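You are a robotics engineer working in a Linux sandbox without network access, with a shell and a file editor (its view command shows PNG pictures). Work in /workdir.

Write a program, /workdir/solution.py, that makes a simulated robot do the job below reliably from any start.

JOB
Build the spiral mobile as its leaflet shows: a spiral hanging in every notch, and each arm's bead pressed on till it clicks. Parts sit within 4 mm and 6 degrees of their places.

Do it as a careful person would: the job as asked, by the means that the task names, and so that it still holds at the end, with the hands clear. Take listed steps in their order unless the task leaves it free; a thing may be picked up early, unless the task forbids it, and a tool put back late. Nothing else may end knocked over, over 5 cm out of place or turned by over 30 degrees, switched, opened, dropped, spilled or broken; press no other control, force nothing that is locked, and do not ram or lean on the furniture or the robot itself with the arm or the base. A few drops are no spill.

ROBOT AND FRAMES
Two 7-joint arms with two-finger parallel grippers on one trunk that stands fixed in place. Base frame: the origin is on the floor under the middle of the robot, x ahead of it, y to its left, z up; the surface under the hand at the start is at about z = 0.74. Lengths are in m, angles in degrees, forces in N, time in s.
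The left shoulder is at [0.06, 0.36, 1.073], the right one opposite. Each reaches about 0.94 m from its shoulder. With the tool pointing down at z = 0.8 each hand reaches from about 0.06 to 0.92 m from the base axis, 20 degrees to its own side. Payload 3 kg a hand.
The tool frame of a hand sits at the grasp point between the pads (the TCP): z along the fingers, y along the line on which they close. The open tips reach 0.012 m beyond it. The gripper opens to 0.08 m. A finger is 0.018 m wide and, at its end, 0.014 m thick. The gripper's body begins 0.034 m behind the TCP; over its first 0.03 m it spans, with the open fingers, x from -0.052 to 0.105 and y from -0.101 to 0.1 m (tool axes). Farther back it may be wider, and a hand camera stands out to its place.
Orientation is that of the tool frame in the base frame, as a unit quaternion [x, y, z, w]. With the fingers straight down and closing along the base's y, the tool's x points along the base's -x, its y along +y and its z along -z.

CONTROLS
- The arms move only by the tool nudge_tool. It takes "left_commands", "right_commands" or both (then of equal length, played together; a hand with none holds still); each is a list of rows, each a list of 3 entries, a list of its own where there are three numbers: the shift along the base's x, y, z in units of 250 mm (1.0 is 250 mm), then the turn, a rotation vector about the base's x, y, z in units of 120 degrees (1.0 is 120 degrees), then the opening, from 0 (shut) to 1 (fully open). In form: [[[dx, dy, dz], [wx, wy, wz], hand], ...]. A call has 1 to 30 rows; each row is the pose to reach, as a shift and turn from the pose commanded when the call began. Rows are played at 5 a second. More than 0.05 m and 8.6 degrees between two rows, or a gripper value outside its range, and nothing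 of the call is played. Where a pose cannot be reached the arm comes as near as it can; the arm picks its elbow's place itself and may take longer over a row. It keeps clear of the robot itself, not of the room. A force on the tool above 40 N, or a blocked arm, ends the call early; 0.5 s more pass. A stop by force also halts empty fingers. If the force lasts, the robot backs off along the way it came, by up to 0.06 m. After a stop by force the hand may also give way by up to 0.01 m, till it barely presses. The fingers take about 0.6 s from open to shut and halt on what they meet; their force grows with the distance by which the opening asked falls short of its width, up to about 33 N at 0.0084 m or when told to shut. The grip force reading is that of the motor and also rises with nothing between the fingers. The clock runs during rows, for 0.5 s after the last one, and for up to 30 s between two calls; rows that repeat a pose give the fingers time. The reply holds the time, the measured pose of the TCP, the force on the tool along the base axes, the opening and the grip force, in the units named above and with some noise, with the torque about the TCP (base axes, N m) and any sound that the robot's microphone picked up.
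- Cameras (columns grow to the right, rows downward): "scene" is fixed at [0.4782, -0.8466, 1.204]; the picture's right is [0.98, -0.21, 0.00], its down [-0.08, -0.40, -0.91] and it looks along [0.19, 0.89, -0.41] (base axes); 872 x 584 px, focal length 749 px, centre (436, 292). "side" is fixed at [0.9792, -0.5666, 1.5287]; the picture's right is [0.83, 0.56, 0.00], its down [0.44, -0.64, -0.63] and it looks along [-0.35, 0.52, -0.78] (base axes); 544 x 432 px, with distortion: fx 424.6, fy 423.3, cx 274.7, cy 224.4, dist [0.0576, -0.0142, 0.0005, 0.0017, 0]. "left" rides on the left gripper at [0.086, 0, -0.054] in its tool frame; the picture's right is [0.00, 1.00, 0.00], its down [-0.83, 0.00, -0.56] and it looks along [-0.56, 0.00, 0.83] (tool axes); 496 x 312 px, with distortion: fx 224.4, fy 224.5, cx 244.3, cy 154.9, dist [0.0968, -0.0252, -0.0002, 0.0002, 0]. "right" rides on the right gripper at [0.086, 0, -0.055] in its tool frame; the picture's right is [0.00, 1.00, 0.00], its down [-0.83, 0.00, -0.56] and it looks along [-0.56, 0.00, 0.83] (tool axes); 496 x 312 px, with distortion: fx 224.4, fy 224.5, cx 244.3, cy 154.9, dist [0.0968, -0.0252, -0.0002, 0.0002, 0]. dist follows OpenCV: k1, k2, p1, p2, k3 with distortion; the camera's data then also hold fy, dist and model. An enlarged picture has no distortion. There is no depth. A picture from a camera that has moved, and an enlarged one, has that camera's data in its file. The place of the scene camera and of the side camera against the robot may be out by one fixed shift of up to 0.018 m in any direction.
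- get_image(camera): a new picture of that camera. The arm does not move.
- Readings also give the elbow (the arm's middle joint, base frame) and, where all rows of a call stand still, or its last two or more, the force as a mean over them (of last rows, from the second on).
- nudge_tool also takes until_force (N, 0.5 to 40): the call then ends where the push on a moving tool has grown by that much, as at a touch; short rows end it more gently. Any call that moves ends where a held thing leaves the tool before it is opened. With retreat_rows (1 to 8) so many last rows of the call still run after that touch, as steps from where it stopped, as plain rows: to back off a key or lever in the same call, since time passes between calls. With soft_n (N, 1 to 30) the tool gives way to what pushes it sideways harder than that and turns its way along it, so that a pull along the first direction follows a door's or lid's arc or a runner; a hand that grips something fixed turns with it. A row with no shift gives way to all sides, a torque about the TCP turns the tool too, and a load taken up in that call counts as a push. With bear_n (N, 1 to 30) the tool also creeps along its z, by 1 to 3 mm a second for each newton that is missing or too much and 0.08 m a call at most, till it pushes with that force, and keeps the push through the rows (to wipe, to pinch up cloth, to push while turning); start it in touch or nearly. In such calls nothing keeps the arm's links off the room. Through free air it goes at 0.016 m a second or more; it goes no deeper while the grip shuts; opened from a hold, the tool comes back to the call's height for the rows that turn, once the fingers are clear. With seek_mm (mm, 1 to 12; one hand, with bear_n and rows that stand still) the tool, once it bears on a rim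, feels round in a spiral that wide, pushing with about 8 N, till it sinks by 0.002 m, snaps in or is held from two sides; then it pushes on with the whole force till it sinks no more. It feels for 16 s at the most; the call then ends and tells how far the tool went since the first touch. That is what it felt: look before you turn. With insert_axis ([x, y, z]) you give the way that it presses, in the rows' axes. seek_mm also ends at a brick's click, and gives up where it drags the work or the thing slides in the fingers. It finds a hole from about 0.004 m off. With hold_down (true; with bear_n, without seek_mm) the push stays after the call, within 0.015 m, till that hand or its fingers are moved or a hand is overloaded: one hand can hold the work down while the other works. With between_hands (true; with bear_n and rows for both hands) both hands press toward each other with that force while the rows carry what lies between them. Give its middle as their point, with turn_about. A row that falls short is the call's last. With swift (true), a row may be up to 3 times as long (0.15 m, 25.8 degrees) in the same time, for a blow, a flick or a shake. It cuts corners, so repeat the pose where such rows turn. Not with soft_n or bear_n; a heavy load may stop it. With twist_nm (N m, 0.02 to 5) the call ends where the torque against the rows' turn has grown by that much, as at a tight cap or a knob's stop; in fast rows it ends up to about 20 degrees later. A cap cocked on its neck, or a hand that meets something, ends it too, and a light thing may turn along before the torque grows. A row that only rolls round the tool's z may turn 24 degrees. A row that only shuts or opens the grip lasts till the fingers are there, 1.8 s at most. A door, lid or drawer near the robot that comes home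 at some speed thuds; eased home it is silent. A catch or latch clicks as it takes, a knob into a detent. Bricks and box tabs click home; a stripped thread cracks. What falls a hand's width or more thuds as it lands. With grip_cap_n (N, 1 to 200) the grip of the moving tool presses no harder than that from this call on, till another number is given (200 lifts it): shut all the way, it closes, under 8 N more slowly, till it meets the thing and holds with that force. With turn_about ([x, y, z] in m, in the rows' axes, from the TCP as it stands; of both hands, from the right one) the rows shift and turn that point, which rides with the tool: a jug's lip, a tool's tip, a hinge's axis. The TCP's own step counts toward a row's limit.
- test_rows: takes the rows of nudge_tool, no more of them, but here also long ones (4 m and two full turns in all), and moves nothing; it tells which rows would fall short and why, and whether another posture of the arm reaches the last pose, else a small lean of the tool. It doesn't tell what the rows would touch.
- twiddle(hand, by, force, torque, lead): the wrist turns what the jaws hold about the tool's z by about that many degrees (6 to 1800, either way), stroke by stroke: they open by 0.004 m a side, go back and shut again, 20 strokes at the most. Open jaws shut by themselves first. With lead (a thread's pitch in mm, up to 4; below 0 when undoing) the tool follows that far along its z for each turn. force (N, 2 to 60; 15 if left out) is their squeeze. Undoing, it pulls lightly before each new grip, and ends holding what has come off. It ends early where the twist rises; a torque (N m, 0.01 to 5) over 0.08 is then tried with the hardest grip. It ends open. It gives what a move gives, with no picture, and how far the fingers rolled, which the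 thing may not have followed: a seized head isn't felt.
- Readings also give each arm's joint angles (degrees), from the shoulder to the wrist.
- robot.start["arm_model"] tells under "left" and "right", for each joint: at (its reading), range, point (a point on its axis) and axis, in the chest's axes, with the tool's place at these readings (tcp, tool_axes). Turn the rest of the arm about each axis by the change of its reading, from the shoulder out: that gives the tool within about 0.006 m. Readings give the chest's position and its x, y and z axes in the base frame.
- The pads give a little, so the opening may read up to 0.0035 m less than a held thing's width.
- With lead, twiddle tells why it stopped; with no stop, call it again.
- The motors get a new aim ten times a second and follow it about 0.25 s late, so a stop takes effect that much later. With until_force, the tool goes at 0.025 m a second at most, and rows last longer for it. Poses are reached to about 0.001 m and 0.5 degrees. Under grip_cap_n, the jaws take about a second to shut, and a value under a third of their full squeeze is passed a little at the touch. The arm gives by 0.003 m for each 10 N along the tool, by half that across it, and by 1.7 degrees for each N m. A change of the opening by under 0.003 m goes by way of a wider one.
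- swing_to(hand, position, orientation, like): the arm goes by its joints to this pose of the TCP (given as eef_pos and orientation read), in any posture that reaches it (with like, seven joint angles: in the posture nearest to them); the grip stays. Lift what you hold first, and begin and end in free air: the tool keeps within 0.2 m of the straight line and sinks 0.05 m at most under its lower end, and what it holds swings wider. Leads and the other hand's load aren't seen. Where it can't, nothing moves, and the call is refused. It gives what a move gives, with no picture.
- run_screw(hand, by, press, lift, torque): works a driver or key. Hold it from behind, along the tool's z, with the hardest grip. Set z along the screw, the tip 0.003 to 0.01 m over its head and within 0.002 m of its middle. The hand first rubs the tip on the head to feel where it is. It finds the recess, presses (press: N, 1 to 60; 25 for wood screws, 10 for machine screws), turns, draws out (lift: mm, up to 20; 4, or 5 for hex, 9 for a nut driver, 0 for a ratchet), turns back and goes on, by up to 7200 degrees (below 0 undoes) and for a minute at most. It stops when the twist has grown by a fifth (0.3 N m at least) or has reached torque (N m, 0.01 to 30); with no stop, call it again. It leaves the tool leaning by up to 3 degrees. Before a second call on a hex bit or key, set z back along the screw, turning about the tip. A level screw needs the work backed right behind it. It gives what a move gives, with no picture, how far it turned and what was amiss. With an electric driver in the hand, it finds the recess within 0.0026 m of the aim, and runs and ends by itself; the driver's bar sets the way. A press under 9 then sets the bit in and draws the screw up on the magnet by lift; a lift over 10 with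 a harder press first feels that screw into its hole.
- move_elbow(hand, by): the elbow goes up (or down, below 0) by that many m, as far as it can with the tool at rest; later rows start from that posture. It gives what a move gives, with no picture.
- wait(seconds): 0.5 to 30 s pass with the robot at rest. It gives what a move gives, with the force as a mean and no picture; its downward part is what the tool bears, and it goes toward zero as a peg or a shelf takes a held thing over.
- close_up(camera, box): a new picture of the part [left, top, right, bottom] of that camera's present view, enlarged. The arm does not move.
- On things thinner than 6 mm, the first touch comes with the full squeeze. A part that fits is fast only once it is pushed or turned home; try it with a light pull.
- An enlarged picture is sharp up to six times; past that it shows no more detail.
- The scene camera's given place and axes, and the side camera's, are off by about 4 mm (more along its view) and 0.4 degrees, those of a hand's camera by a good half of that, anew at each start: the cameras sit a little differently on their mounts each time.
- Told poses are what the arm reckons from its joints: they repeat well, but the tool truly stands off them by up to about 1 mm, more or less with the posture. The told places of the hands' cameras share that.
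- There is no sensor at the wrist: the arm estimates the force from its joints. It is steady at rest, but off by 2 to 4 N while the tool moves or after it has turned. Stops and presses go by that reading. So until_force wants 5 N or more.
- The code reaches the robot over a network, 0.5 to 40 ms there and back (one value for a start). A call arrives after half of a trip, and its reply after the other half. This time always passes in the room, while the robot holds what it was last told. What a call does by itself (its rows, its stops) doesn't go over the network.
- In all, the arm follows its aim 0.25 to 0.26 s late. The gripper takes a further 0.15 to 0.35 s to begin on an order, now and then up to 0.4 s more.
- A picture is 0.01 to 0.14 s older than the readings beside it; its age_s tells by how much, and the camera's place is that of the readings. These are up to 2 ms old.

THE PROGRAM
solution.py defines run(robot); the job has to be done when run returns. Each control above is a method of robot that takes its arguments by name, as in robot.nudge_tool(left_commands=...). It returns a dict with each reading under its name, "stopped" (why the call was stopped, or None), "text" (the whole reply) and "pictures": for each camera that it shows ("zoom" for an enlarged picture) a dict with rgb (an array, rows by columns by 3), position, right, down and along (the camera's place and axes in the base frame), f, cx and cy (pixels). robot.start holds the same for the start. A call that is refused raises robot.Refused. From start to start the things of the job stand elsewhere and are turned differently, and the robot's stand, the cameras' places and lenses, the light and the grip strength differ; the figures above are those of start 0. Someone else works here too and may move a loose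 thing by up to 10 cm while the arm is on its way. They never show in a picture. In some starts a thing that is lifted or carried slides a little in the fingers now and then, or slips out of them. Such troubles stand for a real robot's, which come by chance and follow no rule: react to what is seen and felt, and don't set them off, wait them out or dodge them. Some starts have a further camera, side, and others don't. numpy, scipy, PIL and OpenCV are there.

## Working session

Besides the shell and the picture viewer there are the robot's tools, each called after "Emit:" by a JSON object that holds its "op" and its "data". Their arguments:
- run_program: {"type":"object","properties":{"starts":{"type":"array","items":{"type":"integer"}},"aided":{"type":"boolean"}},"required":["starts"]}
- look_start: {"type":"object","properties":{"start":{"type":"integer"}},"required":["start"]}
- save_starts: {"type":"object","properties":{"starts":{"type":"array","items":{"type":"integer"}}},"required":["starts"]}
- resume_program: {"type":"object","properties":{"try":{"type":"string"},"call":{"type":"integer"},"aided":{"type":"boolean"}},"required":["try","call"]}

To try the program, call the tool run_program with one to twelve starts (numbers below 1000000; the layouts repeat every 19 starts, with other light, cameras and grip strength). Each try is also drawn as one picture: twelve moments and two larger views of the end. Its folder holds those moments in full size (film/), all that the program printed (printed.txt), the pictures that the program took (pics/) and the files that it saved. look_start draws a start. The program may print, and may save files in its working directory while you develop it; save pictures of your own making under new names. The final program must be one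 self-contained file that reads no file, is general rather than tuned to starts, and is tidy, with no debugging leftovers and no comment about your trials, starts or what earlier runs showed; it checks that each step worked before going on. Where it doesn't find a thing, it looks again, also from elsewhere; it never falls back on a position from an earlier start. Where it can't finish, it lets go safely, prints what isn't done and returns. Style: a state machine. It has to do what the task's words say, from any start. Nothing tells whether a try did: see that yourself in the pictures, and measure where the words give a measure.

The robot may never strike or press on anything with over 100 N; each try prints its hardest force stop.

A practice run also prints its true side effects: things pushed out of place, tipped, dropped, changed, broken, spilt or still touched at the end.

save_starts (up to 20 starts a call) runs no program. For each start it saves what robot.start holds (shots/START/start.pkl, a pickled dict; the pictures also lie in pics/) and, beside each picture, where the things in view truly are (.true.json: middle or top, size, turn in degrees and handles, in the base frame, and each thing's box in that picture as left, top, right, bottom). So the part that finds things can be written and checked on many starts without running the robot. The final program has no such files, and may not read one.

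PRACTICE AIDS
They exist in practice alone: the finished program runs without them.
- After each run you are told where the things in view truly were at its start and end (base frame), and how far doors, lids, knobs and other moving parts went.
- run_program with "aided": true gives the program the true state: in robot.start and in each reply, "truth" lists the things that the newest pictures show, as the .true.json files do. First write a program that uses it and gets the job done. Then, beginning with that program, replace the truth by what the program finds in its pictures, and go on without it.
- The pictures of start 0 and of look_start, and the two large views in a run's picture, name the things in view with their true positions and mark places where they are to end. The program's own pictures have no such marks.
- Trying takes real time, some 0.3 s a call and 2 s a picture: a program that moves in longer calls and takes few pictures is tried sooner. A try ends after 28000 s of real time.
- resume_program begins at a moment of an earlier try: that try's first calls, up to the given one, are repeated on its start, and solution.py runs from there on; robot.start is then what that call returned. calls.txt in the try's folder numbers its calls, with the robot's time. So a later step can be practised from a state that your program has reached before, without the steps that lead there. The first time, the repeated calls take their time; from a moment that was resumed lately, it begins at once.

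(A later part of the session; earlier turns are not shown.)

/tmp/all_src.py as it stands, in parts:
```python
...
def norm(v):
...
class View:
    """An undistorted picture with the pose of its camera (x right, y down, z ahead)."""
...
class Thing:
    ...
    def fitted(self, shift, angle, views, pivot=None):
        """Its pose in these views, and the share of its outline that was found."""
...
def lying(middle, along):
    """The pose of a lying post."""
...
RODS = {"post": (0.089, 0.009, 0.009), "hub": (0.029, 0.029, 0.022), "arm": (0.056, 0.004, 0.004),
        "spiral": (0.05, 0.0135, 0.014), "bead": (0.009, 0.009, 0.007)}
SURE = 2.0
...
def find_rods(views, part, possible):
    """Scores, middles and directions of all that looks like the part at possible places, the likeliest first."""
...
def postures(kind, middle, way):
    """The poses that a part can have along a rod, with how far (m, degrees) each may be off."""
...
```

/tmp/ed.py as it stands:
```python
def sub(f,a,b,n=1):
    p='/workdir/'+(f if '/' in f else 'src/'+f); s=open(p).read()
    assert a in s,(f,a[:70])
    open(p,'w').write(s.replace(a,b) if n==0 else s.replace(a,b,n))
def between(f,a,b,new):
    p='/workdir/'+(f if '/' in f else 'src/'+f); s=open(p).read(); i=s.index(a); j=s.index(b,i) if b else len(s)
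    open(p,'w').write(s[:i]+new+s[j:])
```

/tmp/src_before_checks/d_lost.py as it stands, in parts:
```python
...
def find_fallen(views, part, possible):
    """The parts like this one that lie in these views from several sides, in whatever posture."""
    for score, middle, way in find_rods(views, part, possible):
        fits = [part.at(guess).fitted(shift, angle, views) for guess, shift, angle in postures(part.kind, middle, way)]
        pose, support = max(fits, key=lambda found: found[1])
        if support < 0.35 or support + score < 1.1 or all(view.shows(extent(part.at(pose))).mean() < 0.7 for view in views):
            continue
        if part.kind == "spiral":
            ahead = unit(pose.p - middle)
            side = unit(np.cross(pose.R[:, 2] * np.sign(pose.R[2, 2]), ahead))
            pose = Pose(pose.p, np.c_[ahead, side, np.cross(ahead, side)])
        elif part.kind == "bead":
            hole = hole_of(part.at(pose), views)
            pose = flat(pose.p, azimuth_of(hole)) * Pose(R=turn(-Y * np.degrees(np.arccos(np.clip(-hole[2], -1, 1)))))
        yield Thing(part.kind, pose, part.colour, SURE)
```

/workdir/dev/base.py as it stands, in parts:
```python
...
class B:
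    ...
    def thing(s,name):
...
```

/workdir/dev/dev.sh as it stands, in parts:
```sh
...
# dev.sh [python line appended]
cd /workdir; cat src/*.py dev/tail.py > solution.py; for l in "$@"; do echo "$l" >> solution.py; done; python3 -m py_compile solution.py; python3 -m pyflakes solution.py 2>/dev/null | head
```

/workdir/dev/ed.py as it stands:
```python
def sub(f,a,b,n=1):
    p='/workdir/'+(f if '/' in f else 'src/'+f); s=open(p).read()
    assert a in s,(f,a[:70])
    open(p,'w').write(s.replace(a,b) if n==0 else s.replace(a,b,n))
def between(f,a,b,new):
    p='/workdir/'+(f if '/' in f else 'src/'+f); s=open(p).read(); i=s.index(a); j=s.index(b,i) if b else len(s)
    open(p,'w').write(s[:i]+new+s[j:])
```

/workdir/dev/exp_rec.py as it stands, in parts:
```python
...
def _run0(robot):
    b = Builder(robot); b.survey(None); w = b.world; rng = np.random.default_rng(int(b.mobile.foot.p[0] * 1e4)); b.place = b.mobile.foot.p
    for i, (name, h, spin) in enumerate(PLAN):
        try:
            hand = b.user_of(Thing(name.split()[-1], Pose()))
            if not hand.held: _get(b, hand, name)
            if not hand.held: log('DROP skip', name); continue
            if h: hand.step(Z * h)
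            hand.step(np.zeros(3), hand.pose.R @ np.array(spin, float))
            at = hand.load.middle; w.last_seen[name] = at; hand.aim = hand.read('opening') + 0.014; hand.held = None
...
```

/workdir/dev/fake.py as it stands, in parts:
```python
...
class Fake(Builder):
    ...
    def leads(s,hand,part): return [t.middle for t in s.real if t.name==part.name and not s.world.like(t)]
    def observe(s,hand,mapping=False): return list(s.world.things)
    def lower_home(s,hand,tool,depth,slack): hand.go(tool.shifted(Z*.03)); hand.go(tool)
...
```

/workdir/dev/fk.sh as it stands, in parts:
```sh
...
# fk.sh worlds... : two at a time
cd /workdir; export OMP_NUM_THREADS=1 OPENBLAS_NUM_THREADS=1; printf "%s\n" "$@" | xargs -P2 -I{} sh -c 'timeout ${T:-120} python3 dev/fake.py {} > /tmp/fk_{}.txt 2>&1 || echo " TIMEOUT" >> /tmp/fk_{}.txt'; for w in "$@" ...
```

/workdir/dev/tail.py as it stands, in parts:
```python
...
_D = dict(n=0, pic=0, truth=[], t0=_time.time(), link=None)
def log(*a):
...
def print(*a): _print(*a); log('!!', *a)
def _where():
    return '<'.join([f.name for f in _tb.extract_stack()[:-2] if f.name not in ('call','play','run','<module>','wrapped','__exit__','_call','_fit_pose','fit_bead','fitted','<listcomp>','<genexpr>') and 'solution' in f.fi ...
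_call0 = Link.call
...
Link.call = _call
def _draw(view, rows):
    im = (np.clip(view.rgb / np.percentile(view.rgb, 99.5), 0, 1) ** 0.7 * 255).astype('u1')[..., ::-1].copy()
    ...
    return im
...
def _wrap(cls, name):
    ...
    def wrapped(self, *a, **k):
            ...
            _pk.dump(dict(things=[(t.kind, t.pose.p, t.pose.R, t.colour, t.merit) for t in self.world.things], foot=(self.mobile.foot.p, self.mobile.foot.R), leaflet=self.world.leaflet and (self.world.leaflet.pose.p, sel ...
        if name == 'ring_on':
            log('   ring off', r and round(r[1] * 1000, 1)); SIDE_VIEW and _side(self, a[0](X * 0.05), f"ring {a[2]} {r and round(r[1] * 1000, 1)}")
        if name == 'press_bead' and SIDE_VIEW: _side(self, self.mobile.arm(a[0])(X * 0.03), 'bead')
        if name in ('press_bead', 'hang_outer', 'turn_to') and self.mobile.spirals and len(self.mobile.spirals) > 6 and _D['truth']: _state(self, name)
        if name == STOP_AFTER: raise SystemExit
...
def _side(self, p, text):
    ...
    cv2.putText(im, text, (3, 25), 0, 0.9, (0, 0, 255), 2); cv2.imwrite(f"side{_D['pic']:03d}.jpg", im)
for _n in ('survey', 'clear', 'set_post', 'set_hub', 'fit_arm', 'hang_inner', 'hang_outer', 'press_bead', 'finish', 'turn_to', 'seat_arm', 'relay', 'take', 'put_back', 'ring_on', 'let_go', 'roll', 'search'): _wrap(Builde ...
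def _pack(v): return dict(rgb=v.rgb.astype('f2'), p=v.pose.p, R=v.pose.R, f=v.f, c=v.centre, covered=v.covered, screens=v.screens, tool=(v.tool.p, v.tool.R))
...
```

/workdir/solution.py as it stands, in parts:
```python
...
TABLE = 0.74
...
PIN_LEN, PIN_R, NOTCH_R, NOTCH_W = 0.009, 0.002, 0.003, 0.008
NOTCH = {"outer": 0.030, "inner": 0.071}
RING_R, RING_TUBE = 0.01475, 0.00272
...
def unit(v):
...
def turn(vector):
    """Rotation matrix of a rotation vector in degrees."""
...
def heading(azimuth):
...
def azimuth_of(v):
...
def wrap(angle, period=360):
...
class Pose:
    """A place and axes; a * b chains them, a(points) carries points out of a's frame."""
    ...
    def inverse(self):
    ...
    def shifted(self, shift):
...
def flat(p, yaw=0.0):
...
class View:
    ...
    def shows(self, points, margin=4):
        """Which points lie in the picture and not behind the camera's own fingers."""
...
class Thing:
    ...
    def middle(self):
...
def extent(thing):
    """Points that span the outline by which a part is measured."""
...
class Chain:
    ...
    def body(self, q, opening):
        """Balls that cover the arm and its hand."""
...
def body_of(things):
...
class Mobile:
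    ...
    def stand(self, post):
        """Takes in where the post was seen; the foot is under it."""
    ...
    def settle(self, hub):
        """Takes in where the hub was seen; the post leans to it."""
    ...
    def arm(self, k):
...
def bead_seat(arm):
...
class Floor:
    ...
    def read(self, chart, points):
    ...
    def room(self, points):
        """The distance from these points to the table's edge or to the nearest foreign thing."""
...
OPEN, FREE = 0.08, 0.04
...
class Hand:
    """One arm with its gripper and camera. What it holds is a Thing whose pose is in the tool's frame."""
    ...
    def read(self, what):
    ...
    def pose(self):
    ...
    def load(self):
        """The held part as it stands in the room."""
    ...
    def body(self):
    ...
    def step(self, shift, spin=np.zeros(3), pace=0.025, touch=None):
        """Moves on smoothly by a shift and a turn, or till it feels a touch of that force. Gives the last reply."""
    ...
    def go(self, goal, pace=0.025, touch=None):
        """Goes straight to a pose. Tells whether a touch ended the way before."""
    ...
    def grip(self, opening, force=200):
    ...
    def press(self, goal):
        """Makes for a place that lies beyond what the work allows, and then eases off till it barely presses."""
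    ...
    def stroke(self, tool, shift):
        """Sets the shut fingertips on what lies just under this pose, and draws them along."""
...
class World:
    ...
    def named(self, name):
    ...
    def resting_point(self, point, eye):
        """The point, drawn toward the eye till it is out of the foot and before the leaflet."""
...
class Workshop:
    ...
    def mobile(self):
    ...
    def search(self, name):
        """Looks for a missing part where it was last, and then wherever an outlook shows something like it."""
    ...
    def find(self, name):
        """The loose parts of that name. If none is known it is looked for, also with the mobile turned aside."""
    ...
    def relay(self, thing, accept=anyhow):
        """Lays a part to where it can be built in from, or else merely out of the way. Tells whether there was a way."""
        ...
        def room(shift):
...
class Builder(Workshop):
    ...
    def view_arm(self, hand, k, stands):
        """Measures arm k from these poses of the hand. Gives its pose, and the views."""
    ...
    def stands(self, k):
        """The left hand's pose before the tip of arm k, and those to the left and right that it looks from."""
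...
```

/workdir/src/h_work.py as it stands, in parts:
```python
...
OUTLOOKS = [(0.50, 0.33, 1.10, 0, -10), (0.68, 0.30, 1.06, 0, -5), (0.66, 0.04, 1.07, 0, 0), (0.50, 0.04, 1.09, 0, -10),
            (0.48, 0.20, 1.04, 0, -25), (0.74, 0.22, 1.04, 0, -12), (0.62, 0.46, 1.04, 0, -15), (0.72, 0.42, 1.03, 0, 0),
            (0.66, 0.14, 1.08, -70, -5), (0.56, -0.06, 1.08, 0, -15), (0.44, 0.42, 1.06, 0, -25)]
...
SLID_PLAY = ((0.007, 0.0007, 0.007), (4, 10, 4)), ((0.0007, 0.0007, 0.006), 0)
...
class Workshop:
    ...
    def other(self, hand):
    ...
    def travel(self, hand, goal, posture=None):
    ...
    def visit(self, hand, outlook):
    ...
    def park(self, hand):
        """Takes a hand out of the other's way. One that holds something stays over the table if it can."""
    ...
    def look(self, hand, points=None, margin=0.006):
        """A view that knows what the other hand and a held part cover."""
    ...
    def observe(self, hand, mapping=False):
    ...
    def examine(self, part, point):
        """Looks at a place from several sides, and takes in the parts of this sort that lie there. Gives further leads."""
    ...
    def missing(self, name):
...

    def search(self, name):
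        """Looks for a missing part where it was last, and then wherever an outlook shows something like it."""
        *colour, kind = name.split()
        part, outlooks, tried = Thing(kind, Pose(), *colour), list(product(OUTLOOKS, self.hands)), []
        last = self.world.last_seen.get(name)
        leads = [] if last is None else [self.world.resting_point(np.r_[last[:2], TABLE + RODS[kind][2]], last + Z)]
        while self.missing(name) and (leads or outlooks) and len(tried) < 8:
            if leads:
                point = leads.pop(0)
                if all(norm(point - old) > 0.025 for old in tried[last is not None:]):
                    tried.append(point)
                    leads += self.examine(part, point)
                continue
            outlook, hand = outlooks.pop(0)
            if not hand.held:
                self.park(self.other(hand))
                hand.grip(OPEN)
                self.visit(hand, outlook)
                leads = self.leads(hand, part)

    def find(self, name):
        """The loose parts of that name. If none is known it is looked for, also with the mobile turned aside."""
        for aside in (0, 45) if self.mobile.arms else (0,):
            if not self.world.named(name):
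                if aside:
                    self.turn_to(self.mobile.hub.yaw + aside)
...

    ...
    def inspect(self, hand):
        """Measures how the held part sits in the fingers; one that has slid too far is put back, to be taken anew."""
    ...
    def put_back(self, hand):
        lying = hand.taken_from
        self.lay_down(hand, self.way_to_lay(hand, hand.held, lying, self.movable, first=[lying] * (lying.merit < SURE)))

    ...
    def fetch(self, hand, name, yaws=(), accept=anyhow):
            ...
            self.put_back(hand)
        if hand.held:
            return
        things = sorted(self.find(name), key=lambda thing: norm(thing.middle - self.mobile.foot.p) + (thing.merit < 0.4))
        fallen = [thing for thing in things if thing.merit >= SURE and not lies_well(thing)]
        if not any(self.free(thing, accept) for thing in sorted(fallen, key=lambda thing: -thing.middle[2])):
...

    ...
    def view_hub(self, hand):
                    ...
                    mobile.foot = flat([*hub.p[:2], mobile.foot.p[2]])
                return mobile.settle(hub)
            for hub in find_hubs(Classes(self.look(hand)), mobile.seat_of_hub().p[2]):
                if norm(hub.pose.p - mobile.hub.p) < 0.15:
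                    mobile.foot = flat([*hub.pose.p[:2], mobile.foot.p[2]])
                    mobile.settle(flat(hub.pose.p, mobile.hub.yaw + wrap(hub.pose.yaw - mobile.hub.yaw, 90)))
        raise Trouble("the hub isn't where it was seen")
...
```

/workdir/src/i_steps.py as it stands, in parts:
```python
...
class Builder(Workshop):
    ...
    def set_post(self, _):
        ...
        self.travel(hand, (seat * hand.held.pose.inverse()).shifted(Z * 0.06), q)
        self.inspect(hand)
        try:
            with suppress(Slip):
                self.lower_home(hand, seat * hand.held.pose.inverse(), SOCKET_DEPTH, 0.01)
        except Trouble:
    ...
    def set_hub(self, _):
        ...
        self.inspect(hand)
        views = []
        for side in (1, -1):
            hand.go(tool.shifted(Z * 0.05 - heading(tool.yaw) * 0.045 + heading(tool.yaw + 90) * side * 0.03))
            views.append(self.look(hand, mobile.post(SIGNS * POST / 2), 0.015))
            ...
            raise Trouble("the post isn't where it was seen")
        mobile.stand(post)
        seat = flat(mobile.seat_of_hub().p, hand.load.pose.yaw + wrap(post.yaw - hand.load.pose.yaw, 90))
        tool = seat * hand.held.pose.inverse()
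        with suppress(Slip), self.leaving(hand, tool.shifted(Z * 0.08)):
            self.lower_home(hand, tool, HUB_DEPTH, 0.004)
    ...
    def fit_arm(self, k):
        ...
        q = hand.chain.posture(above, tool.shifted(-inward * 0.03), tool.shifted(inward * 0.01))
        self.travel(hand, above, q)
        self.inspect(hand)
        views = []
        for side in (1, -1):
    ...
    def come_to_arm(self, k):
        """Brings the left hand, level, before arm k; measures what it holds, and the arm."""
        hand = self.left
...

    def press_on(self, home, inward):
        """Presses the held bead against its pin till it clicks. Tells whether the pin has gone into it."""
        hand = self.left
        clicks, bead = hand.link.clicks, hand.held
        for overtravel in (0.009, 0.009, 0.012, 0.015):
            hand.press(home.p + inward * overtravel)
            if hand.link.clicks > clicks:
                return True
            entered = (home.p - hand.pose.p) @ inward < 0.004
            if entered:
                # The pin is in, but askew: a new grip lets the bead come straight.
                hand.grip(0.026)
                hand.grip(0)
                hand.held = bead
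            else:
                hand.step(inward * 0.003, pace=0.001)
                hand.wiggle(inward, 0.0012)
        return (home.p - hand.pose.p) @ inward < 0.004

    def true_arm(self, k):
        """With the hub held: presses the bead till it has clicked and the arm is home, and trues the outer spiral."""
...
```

```bash
cd /workdir && cat > dev/exp_fault.py <<'E'

_fault = {}
def _once(key):
    if key in _fault: return False
    _fault[key] = 1; log('FAULT', key); return True
_thread0 = Builder.thread
def _thread(self, arm, notch, first):
    n = len(self.mobile.spirals); keep = dict(NOTCH)
    off = {0: -0.007, 1: -0.035, 2: 0.005, 4: 0.007, 6: -0.012}.get(n)
    try:
        if len(first) == 2 and off and _once(('off', n, off)): NOTCH[notch] += off
        if len(first) == 2 and n in (3, 5) and _once(('twist', n)):
            h = self.left.held; self.left.held = h.at(h.pose * Pose(R=turn(X * 19 * (n - 4))))
        _thread0(self, arm, notch, first)
    finally: NOTCH.update(keep)
Builder.thread = _thread
_press0 = Builder.press_on
def _press_on(self, home, inward):
    n, hand = len(self.mobile.beads), self.left
    if n < 3 and _once(('bead', n)):
        if n == 2:
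            at = hand.load.pose.p; R = turn(Z * 14); home = Pose(home(hand.held.pose.p) - R @ home.R @ hand.held.pose.p, R @ home.R)
        else: home = home.shifted([np.cross(Z, inward) * 0.002, Z * 0.0045][n])
        hand.go(home.shifted(-inward * (PIN_LEN + 0.003)))
    r = _press0(self, home, inward); log('FAULT press result', r, hand.link.clicks); return r
Builder.press_on = _press_on
_true0 = Builder.true_arm
def _true_arm(self, k):
    _true0(self, k); hand = self.left
    if len(self.mobile.beads) == 2 and _once(('pull', k)):
        front = self.stands(k)[0]; arm = self.view_arm(hand, k, self.stands(k)[1:])[0]; hand.go(front); hand.grip(0.04)
        t = Pose(bead_seat(arm).p, front.R); hand.go(t.shifted(-arm.R[:, 0] * 0.03)); hand.go(t); hand.grip(0, 10)
        hand.step(-arm.R[:, 0] * 0.006, pace=0.001); hand.grip(0.04); hand.go(front)
Builder.true_arm = _true_arm
_run_fault = _run0
E
cat > dev/exp_drag.py <<'E'

_run_rec = _run0
def _drags(b):
    for name in ('arm', 'hub', 'post', 'blue spiral'):
        try:
            if name == 'arm': b.relay(b.world.named('arm')[0])
            t = min(b.find(name), key=lambda t: t.middle[2]); body = body_of([t]); axis = t.pose.R[:, 2 if t.kind == 'post' else 0]
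            ways = [axis, -axis] if t.kind in ('arm', 'spiral') else [heading(a) for a in range(0, 360, 30)]
            shift = max([unit(w * [1, 1, 0]) * 0.05 for w in ways], key=lambda s: min(b.world.room(t, s), b.world.room(t, s / 2)))
            mid = np.r_[t.pose(-X * 0.08)[:2] if t.kind == 'spiral' else t.middle[:2], np.max(body[:, 2] + body[:, 3])]
            pts = mid + np.outer((0,) if t.kind == 'hub' else (0.03, 0, -0.03), axis * [1, 1, 0] * np.sign(axis @ shift))
            log('DROP drag', name, t.middle, shift, 'expect', t.middle + shift, b.stroke(t, pts, shift, range(0, 360, 30), 1.0)); b.search(name)
        except Trouble as e: log('DROP trouble', name, e)
def _run0(robot):
    (_run_fault if robot.start['left_eef_pos'][0] < 0.5 else _run_rec)(robot)
PLAN=[('green spiral',0.02,(35,0,0)),('green bead',0.0,(0,50,0)),('green bead',0.03,(0,-50,0)),('hub',0.06,(0,45,0))]
E
sed -i 's/^    for i, (name, h, spin) in enumerate(PLAN):/    globals().get("_drags", id)(b)\n&/' dev/exp_rec.py
python3 - <<'E'
exec(open('/workdir/dev/ed.py').read())
sub('dev/tail.py',"if name == 'ring_on':","if name == 'find_ring':")
sub('dev/tail.py',"""log('   ring off', r and round(r[1] * 1000, 1)); SIDE_VIEW and _side(self, a[0](X * 0.05), f"ring {a[2]} {r and round(r[1] * 1000, 1)}")""",
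"""log('   ring off', r and f"{(a[0].inverse()(r.pose(X * RING_R))[0] - NOTCH[a[2]]) * 1000:.1f}/{wrap(azimuth_of(r.pose.R[:, 2]) - a[0].yaw, 180):.0f}")""")
sub('dev/tail.py',"'ring_on', 'let_go', 'roll', 'search')","'find_ring', 'let_go', 'roll', 'drag', 'search', 'true_arm', 'check_arm', 'thread')")
sub('dev/tail.py',"if name in ('press_bead', 'hang_outer', 'turn_to') and self.mobile.spirals and len(self.mobile.spirals) > 6 and _D['truth']","if name in ('press_bead', 'hang_outer', 'hang_inner', 'check_arm') and _D['truth']")
sub('dev/tail.py',"def _draw(view, rows):","""_ck0 = Hand.checked
def _checked(self, *a):
    try: return _ck0(self, *a)
    except Slip as e: log('!! SLIP', e, _where(), self.pose.p); raise
Hand.checked = _checked
def _draw(view, rows):""")
sub('dev/tail.py',"'<listcomp>','<genexpr>')","'<listcomp>','<genexpr>','_checked','checked')")
E
cat src/*.py dev/tail.py dev/exp_fault.py dev/exp_rec.py dev/exp_drag.py > solution.py && python3 -m py_compile solution.py
```

```text
(no output)
```

Emit:
{"op": "run_program", "data": {"starts": [22,29], "aided": true}}

```text
start 22: the program ran to its end; ended at 1935 s after 1335 calls; force stops 0; side effects: mobile bead blue on the floor; picture: runs/033_start22/film.png
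truly, at the start (base frame, m): mobile foot middle [0.632, 0.024, 0.755], turned 100.0 degrees; mobile post middle [0.651, -0.119, 0.749], turned -111.0 degrees; mobile hub middle [0.495, -0.155, 0.762], turned 123.0 degrees; mobile arm middle [0.685, -0.224, 0.76], turned -76.0 degrees; mobile spiral middle [0.498, 0.151, 0.754], turned -82.0 degrees; mobile spiral middle [0.711, 0.299, 0.754], turned -86.0 degrees; mobile arm middle [0.693, -0.259, 0.76], turned -76.0 degrees; mobile spiral middle [0.689, 0.234, 0.754], turned -83.0 degrees; mobile spiral middle [0.493, 0.24, 0.754], turned -98.0 degrees; mobile arm middle [0.702, -0.294, 0.76], turned -76.0 degrees; mobile spiral middle [0.506, 0.315, 0.754], turned -88.0 degrees; mobile spiral middle [0.689, 0.154, 0.754], turned -89.0 degrees; mobile arm middle [0.711, -0.329, 0.76], turned -76.0 degrees; mobile spiral middle [0.745, 0.376, 0.754], turned -74.0 degrees; mobile spiral middle [0.542, 0.405, 0.754], turned -66.0 degrees; end bead middle [0.776, -0.087, 0.749], turned -46.0 degrees
truly, at the end (base frame, m): mobile foot middle [0.668, -0.049, 0.755], turned -91.0 degrees; mobile post middle [0.668, -0.049, 0.835], turned 180.0 degrees; mobile hub middle [0.668, -0.049, 0.926], turned -90.0 degrees; mobile arm middle [0.668, 0.021, 0.931], turned 179.0 degrees; mobile spiral middle [0.668, 0.011, 0.866], turned -180.0 degrees; mobile spiral middle [0.668, 0.05, 0.864], turned 179.0 degrees; mobile arm middle [0.737, -0.048, 0.931], turned 90.0 degrees; mobile spiral middle [0.727, -0.048, 0.866], turned 89.0 degrees; mobile spiral middle [0.569, -0.048, 0.864], turned -89.0 degrees; mobile arm middle [0.668, -0.117, 0.931], turned -1.0 degrees; mobile spiral middle [0.668, -0.105, 0.866], turned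 2.0 degrees; mobile spiral middle [0.668, -0.146, 0.864], turned 0.0 degrees; mobile arm middle [0.6, -0.049, 0.931], turned -91.0 degrees; mobile spiral middle [0.612, -0.049, 0.866], turned -89.0 degrees; mobile spiral middle [0.767, -0.048, 0.864], turned 90.0 degrees; end bead middle [0.54, -0.222, 0.749], turned -136.0 degrees
Trouble with the inner spirals: the orange spiral slipped out of the left hand.
Trouble with the beads: the blue bead isn't on its pin.
Trouble with the beads: the blue bead isn't where it was seen.
Trouble with the beads: the fingers met something above the blue bead.
Trouble with the beads: the blue bead isn't where it was seen.
Trouble with the beads: the blue bead isn't where it was seen.
Trouble with the beads: the fingers met something above the blue bead.
Trouble with the beads: the blue bead isn't where it was seen.
Trouble with the beads: the blue bead isn't where it was seen.
Trouble with the beads: the blue bead isn't where it was seen.
Trouble with the beads: the blue bead isn't where it was seen.
Trouble with the beads: the blue bead isn't where it was seen.
Trouble with the beads: the blue bead isn't where it was seen.
Trouble with the beads: the blue bead isn't where it was seen.
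Trouble with the beads: the fingers missed the blue bead.
Trouble with the beads: the blue bead isn't where it was seen.
Trouble with the beads: the fingers met something above the blue bead.
Trouble with the beads: the blue bead isn't where it was seen.
Trouble with the beads: the blue bead isn't where it was seen.
Trouble with the beads: the fingers met something above the blue bead.
Trouble with the beads: the blue bead isn't where it was seen.
Trouble with the beads: the fingers missed the blue bead.
Trouble with the beads: the fingers met something above the blue bead.
Trouble with the beads: the fingers missed the blue bead.
Trouble with the beads: the blue bead isn't where it was seen.
Trouble with the beads: the blue bead isn't where it was seen.
Not done: the beads; standing the mobile upright.

start 29: the program ran to its end; ended at 56 s after 40 calls; force stops 0; side effects: none; picture: runs/033_start29/film.png
truly, at the start (base frame, m): mobile foot middle [0.794, -0.049, 0.755], turned 84.0 degrees; mobile post middle [0.779, -0.169, 0.749], turned -78.0 degrees; mobile hub middle [0.658, -0.322, 0.762], turned 20.0 degrees; mobile arm middle [0.809, -0.25, 0.76], turned -105.0 degrees; mobile spiral middle [0.612, 0.126, 0.754], turned -97.0 degrees; mobile spiral middle [0.814, 0.247, 0.754], turned -85.0 degrees; mobile arm middle [0.8, -0.285, 0.76], turned -105.0 degrees; mobile spiral middle [0.799, 0.186, 0.754], turned -90.0 degrees; mobile spiral middle [0.605, 0.201, 0.754], turned -91.0 degrees; mobile arm middle [0.791, -0.32, 0.76], turned -105.0 degrees; mobile spiral middle [0.644, 0.263, 0.754], turned -88.0 degrees; mobile spiral middle [0.807, 0.132, 0.754], turned -88.0 degrees; mobile arm middle [0.782, -0.355,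 0.76], turned -105.0 degrees; mobile spiral middle [0.824, 0.336, 0.754], turned -102.0 degrees; mobile spiral middle [0.646, 0.359, 0.754], turned -70.0 degrees; end bead middle [0.68, -0.249, 0.749], turned 130.0 degrees
truly, at the end (base frame, m): mobile foot middle [0.794, -0.049, 0.755], turned 84.0 degrees; mobile post middle [0.779, -0.169, 0.749], turned -78.0 degrees; mobile hub middle [0.658, -0.322, 0.762], turned 20.0 degrees; mobile arm middle [0.809, -0.25, 0.76], turned -105.0 degrees; mobile spiral middle [0.612, 0.126, 0.754], turned -97.0 degrees; mobile spiral middle [0.814, 0.247, 0.754], turned -85.0 degrees; mobile arm middle [0.8, -0.285, 0.76], turned -105.0 degrees; mobile spiral middle [0.799, 0.186, 0.754], turned -90.0 degrees; mobile spiral middle [0.605, 0.201, 0.754], turned -91.0 degrees; mobile arm middle [0.791, -0.32, 0.76], turned -105.0 degrees; mobile spiral middle [0.644, 0.263, 0.754], turned -88.0 degrees; mobile spiral middle [0.807, 0.132, 0.754], turned -88.0 degrees; mobile arm middle [0.78, -0.4, 0.744], turned -105.0 degrees; mobile spiral middle [0.824, 0.336, 0.754], turned -102.0 degrees; mobile spiral middle [0.646, 0.359, 0.754], turned -70.0 degrees; end bead middle [0.68, -0.249, 0.749], turned 130.0 degrees
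^^^^^^^
  File "solution.py", line 2929, in _run0
    globals().get("_drags", id)(b)
    ~~~~~~~~~~~~~~~~~~~~~~~~~~~^^^
  File "solution.py", line 2951, in _drags
    if name == 'arm': b.relay(b.world.named('arm')[0])
                      ~~~~~~~^^^^^^^^^^^^^^^^^^^^^^^^^
  File "solution.py", line 2826, in wrapped
    try: r = f(self, *a, **k)
             ~^^^^^^^^^^^^^^^
  File "solution.py", line 2019, in relay
    self.world.things += [way[0]] * (thing.merit < SURE)
                         ~~~~~~~~~^~~~~~~~~~~~~~~~~~~~~~
TypeError: can't multiply sequence by non-int of type 'numpy.bool'
```

```bash
cd /workdir && python3 - <<'E'
exec(open('dev/ed.py').read())
sub('h_work.py','''                        self.world.things += [way[0]] * (thing.merit < SURE)
''','''                        if thing.merit < SURE:
                            self.world.things.append(way[0])
''')
sub('h_work.py','first=[lying] * (lying.merit < SURE)','first=[lying] if lying.merit < SURE else []')
E
grep -n '\] \* (' src/*.py | cut -c1-170
grep -n "FAULT\|ring off\|!!\|STATE" runs/033_start22/log.txt | head -52 | cut -c1-170
```

```text
src/b_fit.py:104:                mid, end = np.zeros(3), np.eye(3)[k] * (half[k] - trim)
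src/e_plan.py:42:            R = R @ turn(self.axes[k] * (q[k] - self.at[k]))
src/f_hand.py:146:            self.play([(np.zeros(3), np.zeros(3))] * (1 if opening else 3), grip_cap_n=force)
src/i_steps.py:50:                State.POST: [None] * (mobile.post is None), State.HUB: [None] * (mobile.hub is None),
src/i_steps.py:52:                State.CHECK: sorted(self.unchecked & mobile.beads), State.FINISH: [None] * (not self.upright)}
src/i_steps.py:408:            hand.go(tool.shifted(-front.R[:, 2] * (along + 0.05)))
393:FAULT ('off', 0, -0.007)
405:   ring off -6.7/1
422:   ring off -0.6/1
424:   STATE hang_inner az0 r71  | az90 r69  | az178 r70 58/+0 | az-90 r73 
468:FAULT ('off', 1, -0.035)
480:   ring off -34.3/1
495:   ring off -0.3/0
497:   STATE hang_inner az2 r73  | az92 r72  | az-178 r69 58/+0 | az-90 r69 58/+1
531:!! SLIP the orange spiral slipped out of the left hand step<go<leaving<take [0.5177 0.315  0.8034]
534:!! Trouble with the inner spirals: the orange spiral slipped out of the left hand.
582:FAULT ('off', 2, 0.005)
594:   ring off 5.8/0
609:   ring off 0.6/-0
611:   STATE hang_inner az-2 r70 59/+1 | az90 r73  | az180 r71 59/+1 | az-90 r69 58/+0
654:FAULT ('twist', 3)
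668:   ring off -14.0/16
683:   ring off -2.8/6
698:   ring off 1.0/1
700:   STATE hang_inner az-2 r69 58/-2 | az88 r69 58/+1 | az178 r73 60/+2 | az-91 r72 60/+3
724:FAULT ('off', 4, 0.007)
736:   ring off 7.4/0
752:   ring off 0.5/1
754:   STATE hang_outer az-2 r69 58/-2 | az88 r69 58/+1 | az178 r73 61/+2 102/+2 | az-91 r72 60/+3
798:FAULT ('twist', 5)
810:   ring off -0.5/-17
826:   ring off 0.4/-1
828:   STATE hang_outer az0 r72 60/+3 | az90 r69 58/-2 | az180 r69 59/+1 98/+0 | az-90 r73 61/+3 102/+3
873:FAULT ('off', 6, -0.012)
885:   ring off -11.5/-0
900:   ring off 0.2/0
902:   STATE hang_outer az0 r73 61/+2 102/+2 | az91 r72 59/+3 | az-179 r69 58/-1 99/+1 | az-90 r70 59/+1 99/+1
974:   ring off 0.4/0
976:   STATE hang_outer az0 r69 59/+0 99/-1 | az90 r73 61/+2 102/+2 | az-179 r72 60/+3 102/+1 | az-89 r69 58/-1 98/+1
1017:FAULT ('bead', 0)
1026:FAULT press result True 1
1036:   ring off 0.3/-0
1040:   STATE press_bead az1 r69 59/+0 99/-1 | az90 r74 62/+2 104/+2 | az180 r69 57/+3 97/+1 | az-89 r69 57/-1 97/+0
1097:FAULT ('bead', 1)
1105:!! SLIP the blue bead slipped out of the left hand step<press<press_on<_press_on [ 0.5381 -0.048   0.9326]
1119:!! Trouble with the beads: the blue bead isn't on its pin.
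1155:!! Trouble with the beads: the blue bead isn't where it was seen.
1177:!! Trouble with the beads: the fingers met something above the blue bead.
1196:!! Trouble with the beads: the blue bead isn't where it was seen.
1207:!! Trouble with the beads: the blue bead isn't where it was seen.
1230:!! Trouble with the beads: the fingers met something above the blue bead.
1249:!! Trouble with the beads: the blue bead isn't where it was seen.
1267:!! Trouble with the beads: the blue bead isn't where it was seen.
1278:!! Trouble with the beads: the blue bead isn't where it was seen.
1296:!! Trouble with the beads: the blue bead isn't where it was seen.
1307:!! Trouble with the beads: the blue bead isn't where it was seen.
1318:!! Trouble with the beads: the blue bead isn't where it was seen.
1338:!! Trouble with the beads: the blue bead isn't where it was seen.
```

```bash
cd /workdir && sed -n '1017,1026p;1097,1106p' runs/033_start22/log.txt | cut -c1-175 | sed 's/ q=.*\]  *//'; grep "EXAM\|== search" runs/033_start22/log.txt | cut -c1-170 | head -12; sed -n '1140,1156p' runs/033_start22/log.txt | cut -c1-150
```

```text
FAULT ('bead', 0)
[936] t=1307 nudge l step<go<_press_on<press_bead p=[0.5189, -0.0499, 0.9281] F=[-0.2, -1.2, 0.0] o=0.0187
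[937] t=1310 nudge l step<press<press_on<_press_on p=[0.5319, -0.051, 0.9282] F=[-15.0, 0.2, -0.1] o=0.0187
[938] t=1312 nudge l step<press<press_on<_press_on p=[0.5323, -0.0507, 0.9286] F=[0.4, 1.3, -0.3] o=0.0187
[939] t=1313 nudge l grip<press_on<_press_on<press_bead p=[0.5322, -0.0508, 0.9286] F=[0.2, 1.5, -0.5] o=0.0256
[940] t=1315 nudge l grip<press_on<_press_on<press_bead p=[0.5322, -0.0508, 0.9286] F=[0.0, 1.4, -0.8] o=0.0187
[941] t=1316 nudge l step<press<press_on<_press_on p=[0.5369, -0.05, 0.9288] F=[-6.8, -0.8, -0.3] o=0.0187['heard: snap']
[942] t=1317 nudge l step<press<press_on<_press_on p=[0.5354, -0.0503, 0.9287] F=[-2.4, -0.3, 0.0] o=0.0187
[943] t=1318 nudge l step<press<press_on<_press_on p=[0.535, -0.0505, 0.9287] F=[-1.7, -0.3, -0.3] o=0.0187
FAULT press result True 1
FAULT ('bead', 1)
[1009] t=1415 nudge l step<go<_press_on<press_bead p=[0.5165, -0.0481, 0.9317] F=[0.1, 1.2, -0.1] o=0.0187
[1010] t=1418 nudge l step<press<press_on<_press_on p=[0.5339, -0.0496, 0.9335] F=[-10.6, -0.3, 2.0] o=0.018
[1011] t=1420 nudge l step<press<press_on<_press_on p=[0.5339, -0.0497, 0.9345] F=[-0.8, 0.0, 2.4] o=0.018
[1012] t=1421 nudge l grip<press_on<_press_on<press_bead p=[0.5339, -0.0496, 0.9335] F=[0.1, -0.1, 0.3] o=0.0259['heard: thud, thud']
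[1013] t=1423 nudge l grip<press_on<_press_on<press_bead p=[0.5339, -0.0497, 0.9335] F=[0.2, -0.1, 0.3] o=0.0029['heard: thud, thud']
[1014] t=1424 nudge l step<press<press_on<_press_on p=[0.5353, -0.0492, 0.9329] F=[-5.3, 0.2, 0.3] o=0.0029
[1015] t=1425 nudge l grip<step<press<press_on p=[0.5381, -0.048, 0.9326] F=[0.2, 0.9, -1.3] o=0.036
!! SLIP the blue bead slipped out of the left hand step<press<press_on<_press_on [ 0.5381 -0.048   0.9326]
[1016] t=1426 nudge l grip<leaving<press_bead<_run0 p=[0.538, -0.048, 0.9326] F=[0.3, 0.8, -1.5] o=0.04
== search ['orange spiral'] real=636
   EXAM 81 orange spiral views=3: [0.508 0.315 0.753] yaw=2 askew=1 roll=0 err=[ 0  0 -1] tilt=90
== search ['blue bead'] real=1321
   EXAM 138 blue bead views=3: 
   EXAM 139 blue bead views=3: [0.49  0.519 0.742] yaw=-30 askew=135
== search ['blue bead'] real=1356
   EXAM 141 blue bead views=3: [0.489 0.527 0.74 ] yaw=90 askew=140
== search ['blue bead'] real=1376
   EXAM 143 blue bead views=3: [0.524 0.554 0.749] yaw=-90 askew=85 | [0.488 0.519 0.744] yaw=-138 askew=115
== search ['blue bead'] real=1396
   EXAM 146 blue bead views=3: [0.516 0.552 0.758] yaw=-96 askew=80
== search ['blue bead'] real=1415
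[1053] t=1476 swing l swing_to<swing<cross_to<travel p=[0.5813, 0.4891, 0.8967] F=[1.5, -0.6, -2.5] o=0.0799 q=[-17, 17, 4, 123, -2, 50, -87]  
[1054] t=1479 swing l swing_to<swing<cross_to<travel p=[0.577, 0.4677, 0.8939] F=[0.6, -0.9, -1.5] o=0.0799 q=[-18, 11, 6, 135, -3, 30, -174]  
[1056] t=1482 swing l swing_to<swing<cross_to<travel p=[0.5183, 0.4951, 0.8904] F=[1.5, -0.1, -3.2] o=0.0799 q=[-17, 7, 1, 140, -1, 35, -89]  
[1057] t=1484 swing l swing_to<swing<cross_to<travel p=[0.4577, 0.512, 0.8884] F=[2.0, 0.6, -1.4] o=0.0799 q=[-15, 2, -6, 146, -1, 40, -4]  
   EXAM 139 blue bead views=3: [0.49  0.519 0.742] yaw=-30 askew=135
== press_bead [1] real=1351
== roll ['blue bead'] real=1351
== relay ['blue bead'] real=1351
== take ['left', 'blue bead', False] real=1352
[1059] t=1490 swing l swing_to<swing<cross_to<travel p=[0.4741, 0.5168, 0.877] F=[1.3, -0.3, -2.5] o=0.0799 q=[-18, 7, -2, 140, -5, 44, -98]  
[1060] t=1493 swing l swing_to<swing<cross_to<travel p=[0.4894, 0.5189, 0.8651] F=[0.4, 0.0, -2.4] o=0.0799 q=[-25, 12, 6, 135, -9, 47, -192]  
   fit 140 close_in<take<relay<free sup=0.28 p=[0.4892 0.5152 0.7434] yaw=-30.0 d=[ 2.   3.7 -0. ] r=[0. 0. 0.] | true spiral err=[-213.4  485.2 -160.
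   trouble in take the blue bead isn't where it was seen
   trouble in relay the blue bead isn't where it was seen
   trouble in press_bead the blue bead isn't where it was seen
!! Trouble with the beads: the blue bead isn't where it was seen.
== search ['blue bead'] real=1356
```

```bash
cd /workdir && python3 - <<'E'
import cv2,numpy as np
ims=[cv2.imread(f'/workdir/runs/033_start22/f{n}.jpg') for n in (139,146)]
f=cv2.imread('/workdir/runs/033_start22/film.png'); print(f.shape)
s=cv2.imread('/workdir/shots/22/pics/000_scene.png') if __import__('os').path.exists('/workdir/shots/22/pics/000_scene.png') else None
cv2.imwrite('/tmp/m.png',cv2.resize(np.vstack(ims),None,fx=.7,fy=.7))
E
sed -n '1093,1096p' runs/033_start22/log.txt | cut -c1-190
```

```text
(1000, 1280, 3)
[1005] t=1412 nudge l step<go<view_arm<come_to_arm p=[0.4926, -0.1099, 0.9187] F=[0.8, 1.7, -0.1] o=0.0187 q=[71, 32, -9, 120, -112, 74, -24]  
   fit 135 view_arm<come_to_arm<press_bead<_run0 sup=0.72 p=[ 0.5343 -0.0479  0.9286] yaw=-0.2 d=[-2.7  1.8 -0. ] r=[ 0.  -0.4 -0.6] | true arm err=[-0.3  0.9  0.7] yaw=-91.0 tilt=93
[1007] t=1413 nudge l step<go<press_bead<_run0 p=[0.4998, -0.0475, 0.927] F=[-0.3, 1.0, -1.9] o=0.0187 q=[70, 27, -12, 130, -118, 77, -18]  
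[1008] t=1414 nudge l step<go<press_bead<_run0 p=[0.517, -0.048, 0.9284] F=[-0.4, 0.7, 1.2] o=0.0187 q=[69, 28, -12, 128, -120, 75, -18]  
```

View /tmp/m.png

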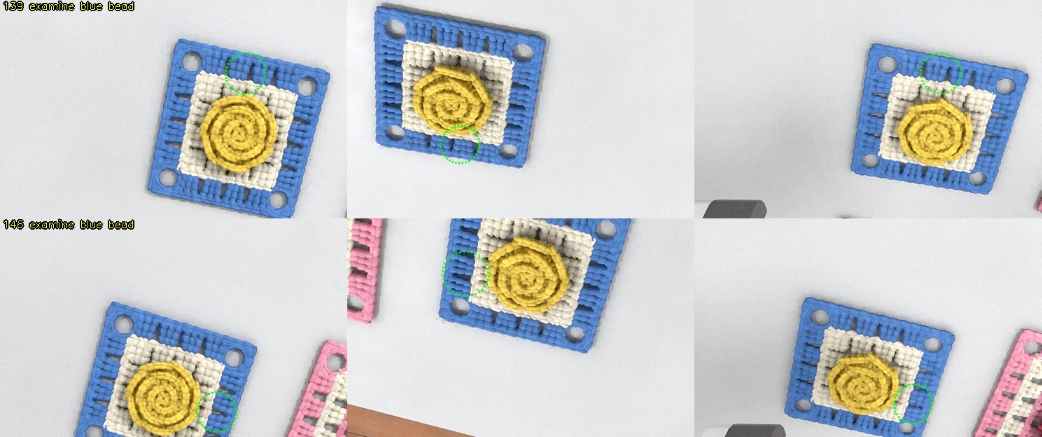

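```bash
cd /workdir && cat > dev/tex.py <<'E'
# tex.py glob : scores of the fallen-part finder on saved examine views
import sys,glob; exec(open('/workdir/dev/lib.py').read())
def unpack(d):
    v=View.__new__(View); v.rgb=d['rgb'].astype('f4'); v.pose=Pose(d['p'],d['R']); v.f=d['f']; v.centre=d['c']; v.covered=d['covered']; v.screens=d['screens']; v.size=np.array(v.rgb.shape[1::-1],float); v.tool=Pose(*d['tool']); return v
if __name__=='__main__':
  for f in sorted(sum([glob.glob('/workdir/runs/'+g) for g in sys.argv[1:]],[])):
    d=pickle.load(open(f,'rb')); views=[unpack(v) for v in d['views']]; *c,k=d['name'].split(); part=Thing(k,Pose(),*c); out=[]
    for score,middle,way in find_rods(views,part,lambda p:np.linalg.norm((p-d['at'])[:,:2],axis=1)<RODS[k][0]+.045):
        pose,sup=max([part.at(g).fitted(s,a,views) for g,s,a in postures(k,middle,way)],key=lambda x:x[1])
        out.append(f'{score:.2f}/{sup:.2f}')
        if len(out)>2: break
    print(f[14:],d['name'],*out)
E
python3 dev/tex.py '032*/ex*.pkl' '033_start22/ex1[345]*.pkl' 2>&1 | tail -48 | awk '{$1=substr($1,1,3) substr($1,10,2) substr($1,15,3); print}' | paste - - | cut -c1-160
```

```text
Tra (most recent call last):	Fil "/workdir/dev/tex.py", line 9, in <module>
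posmapar for g,s,a in postures(k,middle,way)],key=lambda x:x[1])	~~~~~~~~
Fil "/tmp/all_src.py", line 449, in fitted	ret fit_pose(self.outline, self.pose, shift, angle, views, None, pivot)
Fil "/tmp/all_src.py", line 318, in fit_pose	x, support = fit(placed(outline, guess, pivot), sigma, views, hidden)
~~~^^^^^	Fil "/tmp/all_src.py", line 296, in fit
str = np.vstack([edge_profiles(v, *p[:3], width) for v, p in probes])	~~~~~^^^
Fil "/tmp/all_src.py", line 260, in edge_profiles	col = sum(view.sample(pixels[:, None] + steps * normal[:, None] + k * along) for k in (-1.5, 0, 1.5)) / 3
~~~^^^^^	Fil "/tmp/all_src.py", line 260, in <genexpr>
col = sum(view.sample(pixels[:, None] + steps * normal[:, None] + k * along) for k in (-1.5, 0, 1.5)) / 3	~~~~~^^^
Fil "/tmp/all_src.py", line 156, in sample	ret cv2.remap(self.smooth if image is None else image, pixels[..., 0], pixels[..., 1],
^^^^^	AttEr: 'View' object has no attribute 'smooth'
```

```bash
cd /workdir && grep -n "smooth" src/b_fit.py | head -2 && sed -i "s/v.tool=Pose(\*d\['tool'\]); return v/v.tool=Pose(*d['tool']); v.smooth=cv2.GaussianBlur(v.rgb,(0,0),0.7); return v/" dev/tex.py; python3 dev/tex.py '032*/ex*.pkl' '033_start22/ex1[345]*.pkl' 2>&1 | tail -48 | awk '{$1=substr($1,1,3) substr($1,10,2) substr($1,15,3); print}' | paste - - - | cut -c1-200
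```

```text
21:        self.smooth = cv2.GaussianBlur(self.rgb, (0, 0), 1.0)
43:        return cv2.remap(self.smooth if image is None else image, pixels[..., 0], pixels[..., 1],
03222002 green spiral 0.89/0.61	03222003 green spiral 0.90/0.96	03222004 green spiral 0.91/0.94
03222007 green spiral 0.92/0.95	03222010 green bead 1.00/0.96	03222013 green bead 0.99/0.79
03222016 green bead 1.00/0.70	03222018 arm 0.65/0.83 0.59/0.93 0.56/0.87	03222022 arm 0.61/0.81 0.48/0.87 0.37/0.92
03222024 orange spiral 0.88/0.94	03229002 green spiral 0.93/0.90	03229003 green spiral 0.93/0.88
03229004 green spiral 0.92/0.85	03229005 green spiral 0.94/0.92	03229008 green spiral 0.93/0.92
03229011 green bead 1.00/0.73	03229013 green bead 1.00/0.71	03229015 arm 0.62/0.97 0.65/0.93 0.60/0.96
03229018 arm 0.44/0.06 0.36/0.05 0.35/0.12	03229020 orange spiral 0.87/0.92	03229021 orange spiral 0.87/0.84
03229022 orange spiral 0.89/0.93	03322138 blue bead	03322139 blue bead 0.71/0.38 0.75/0.40 0.69/0.38
03322141 blue bead 0.72/0.42 0.73/0.39 0.75/0.35	03322143 blue bead 0.71/0.40 0.80/0.33 0.70/0.31	03322146 blue bead 0.72/0.35 0.73/0.44 0.76/0.37
03322148 blue bead 0.68/0.44 0.70/0.40 0.71/0.51	03322150 blue bead 0.72/0.44 0.79/0.31 0.69/0.33	03322153 blue bead 0.74/0.39 0.78/0.42 0.74/0.40
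03322157 blue bead 0.71/0.41 0.78/0.33 0.69/0.31		
```

```bash
cd /workdir && sed -i 's/(0,0),0.7)/(0,0),1.0)/' dev/tex.py && python3 - <<'E'
exec(open('dev/ed.py').read())
sub('d_lost.py','''        if support < 0.35 or support + score < 1.1 or all(view.shows(extent(part.at(pose))).mean() < 0.7 for view in views):
            continue
''','''        in_view = any(view.shows(extent(part.at(pose))).mean() >= 0.7 for view in views)
        if support < 0.35 or support + score < (1.35 if part.kind == "bead" else 1.1) or not in_view:
            continue
''')
between('h_work.py','    def search(self, name):','    def find(self, name):','''    def search(self, name):
        """Looks for a missing part where it was last, and then wherever an outlook shows something like it.

        Places where other things stood from the start come last.
        """
        *colour, kind = name.split()
        part, outlooks, tried = Thing(kind, Pose(), *colour), list(product(OUTLOOKS, self.hands)), []
        last = self.world.last_seen.get(name)
        leads = [] if last is None else self.examine(
            part, self.world.resting_point(np.r_[last[:2], TABLE + RODS[kind][2]], last + Z))
        while self.missing(name) and (leads or outlooks) and len(tried) < 10:
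            leads = [lead for lead in leads if all(norm(lead - old) > 0.03 for old in tried)]
            due = [lead for lead in leads if self.world.floor.room(lead)[0] > 0 or len(outlooks) < len(OUTLOOKS)]
            if due:
                tried.append(due[0])
                leads += self.examine(part, due[0])
            elif outlooks:
                outlook, hand = outlooks.pop(0)
                if not hand.held:
                    self.park(self.other(hand))
                    hand.grip(OPEN)
                    self.visit(hand, outlook)
                    leads += self.leads(hand, part)

''')
between('i_steps.py','    def press_on(self, home, inward):','    def true_arm(self, k):','''    def press_on(self, home, inward):
        """Presses the held bead against its pin till it clicks. Tells whether the pin has gone into it."""
        hand = self.left
        clicks, bead = hand.link.clicks, hand.held
        for overtravel in (0.009, 0.009, 0.012, 0.015):
            hand.press(home.p + inward * overtravel)
            if hand.link.clicks > clicks:
                break
            seen, support = hand.load.fitted(*SLID_PLAY[1], [hand.look(extent(hand.load), 0.012)], hand.pose)
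            if support < 0.3 or norm(seen.p - home(bead.pose.p)) > 0.004:
                return False
            # The pin is in, but askew: a new grip lets the bead come straight.
            hand.grip(0.026)
            hand.grip(0)
            hand.held = bead
        return True

''')
sub('i_steps.py','''        if hand.held:
            self.inspect(hand)
        return self.view_arm(hand, k, sides)[0]
''','''        arm = self.view_arm(hand, k, sides)[0]
        if hand.held:
            hand.go(front)
            self.inspect(hand)
        return arm
''')
sub('i_steps.py','''"""Brings the left hand, level, before arm k; measures what it holds, and the arm."""''','''"""Brings the left hand, level, before arm k; measures the arm, and what the hand holds."""''')
sub('i_steps.py','''        self.travel(hand, above, q)
        self.inspect(hand)
''','''        self.travel(hand, above, q)
''')
sub('i_steps.py','''        mobile.settle(hub)
        with suppress(Slip):
''','''        mobile.settle(hub)
        hand.go(above)
        self.inspect(hand)
        with suppress(Slip):
''')
sub('i_steps.py','''        self.inspect(hand)
        views = []
        for side in (1, -1):
            hand.go(tool.shifted(Z * 0.05 - heading''','''        views = []
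        for side in (1, -1):
            hand.go(tool.shifted(Z * 0.05 - heading''')
sub('i_steps.py','''        mobile.stand(post)
        seat = flat(''','''        mobile.stand(post)
        hand.go(tool.shifted(Z * 0.05))
        self.inspect(hand)
        seat = flat(''')
sub('dev/exp_fault.py','''off = {0: -0.007, 1: -0.035, 2: 0.005, 4: 0.007, 6: -0.012}.get(n)''','off = None')
sub('dev/exp_fault.py','n in (3, 5) and','n in () and')
sub('dev/exp_fault.py','np.cross(Z, inward) * 0.002, Z * 0.0045]','np.cross(Z, inward) * 0.0035, Z * 0.0045]')
sub('dev/exp_drag.py',"robot.start['left_eef_pos'][0] < 0.5","abs(robot.start['left_eef_pos'][0] - 0.5594) > 0.0002")
sub('dev/fake.py',"def observe(s,hand,mapping=False)","def press_on(s,home,inward): s.left.go(home); return True\n    def observe(s,hand,mapping=False)")
E
T=200 C=300 dev/fk.sh 5:2 10:2; cat src/*.py dev/tail.py dev/exp_fault.py dev/exp_rec.py dev/exp_drag.py > solution.py && python3 -m py_compile solution.py
```

```text
== 5:2 OK   P=[ 0.65 -0.02] t=1429 carry=566 cpu=64 turns=13 relays=grb,pub,ara,STS,STS drops=ara@[ 0.6  -0.21]a0 ara@[ 0.61 -0.22]a0 ors@[0.43 0.08]a0 pus@[ 0.41 -0.07]a0
== 10:2 OK   P=[ 0.73 -0.06] t=1643 carry=655 cpu=102 turns=14 relays=yeb,pub,ors,STS,yes,grb,grb,grb drops=ara@[ 0.67 -0.43]a0 ors@[ 0.62 -0.17]a0 grs@[0.82 0.26]a0 yes@[ 0.63 -0.06]a0 grb@[ 0.61 -0.2 ]a0 grb@[0.63 0.06]a109
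   ! palm-spiral -5 take<relay<free<<genexpr>
   ! palm-spiral -5 grip<take<relay<free
   ! palm-spiral -2 leaving<lay_down<relay<free
```

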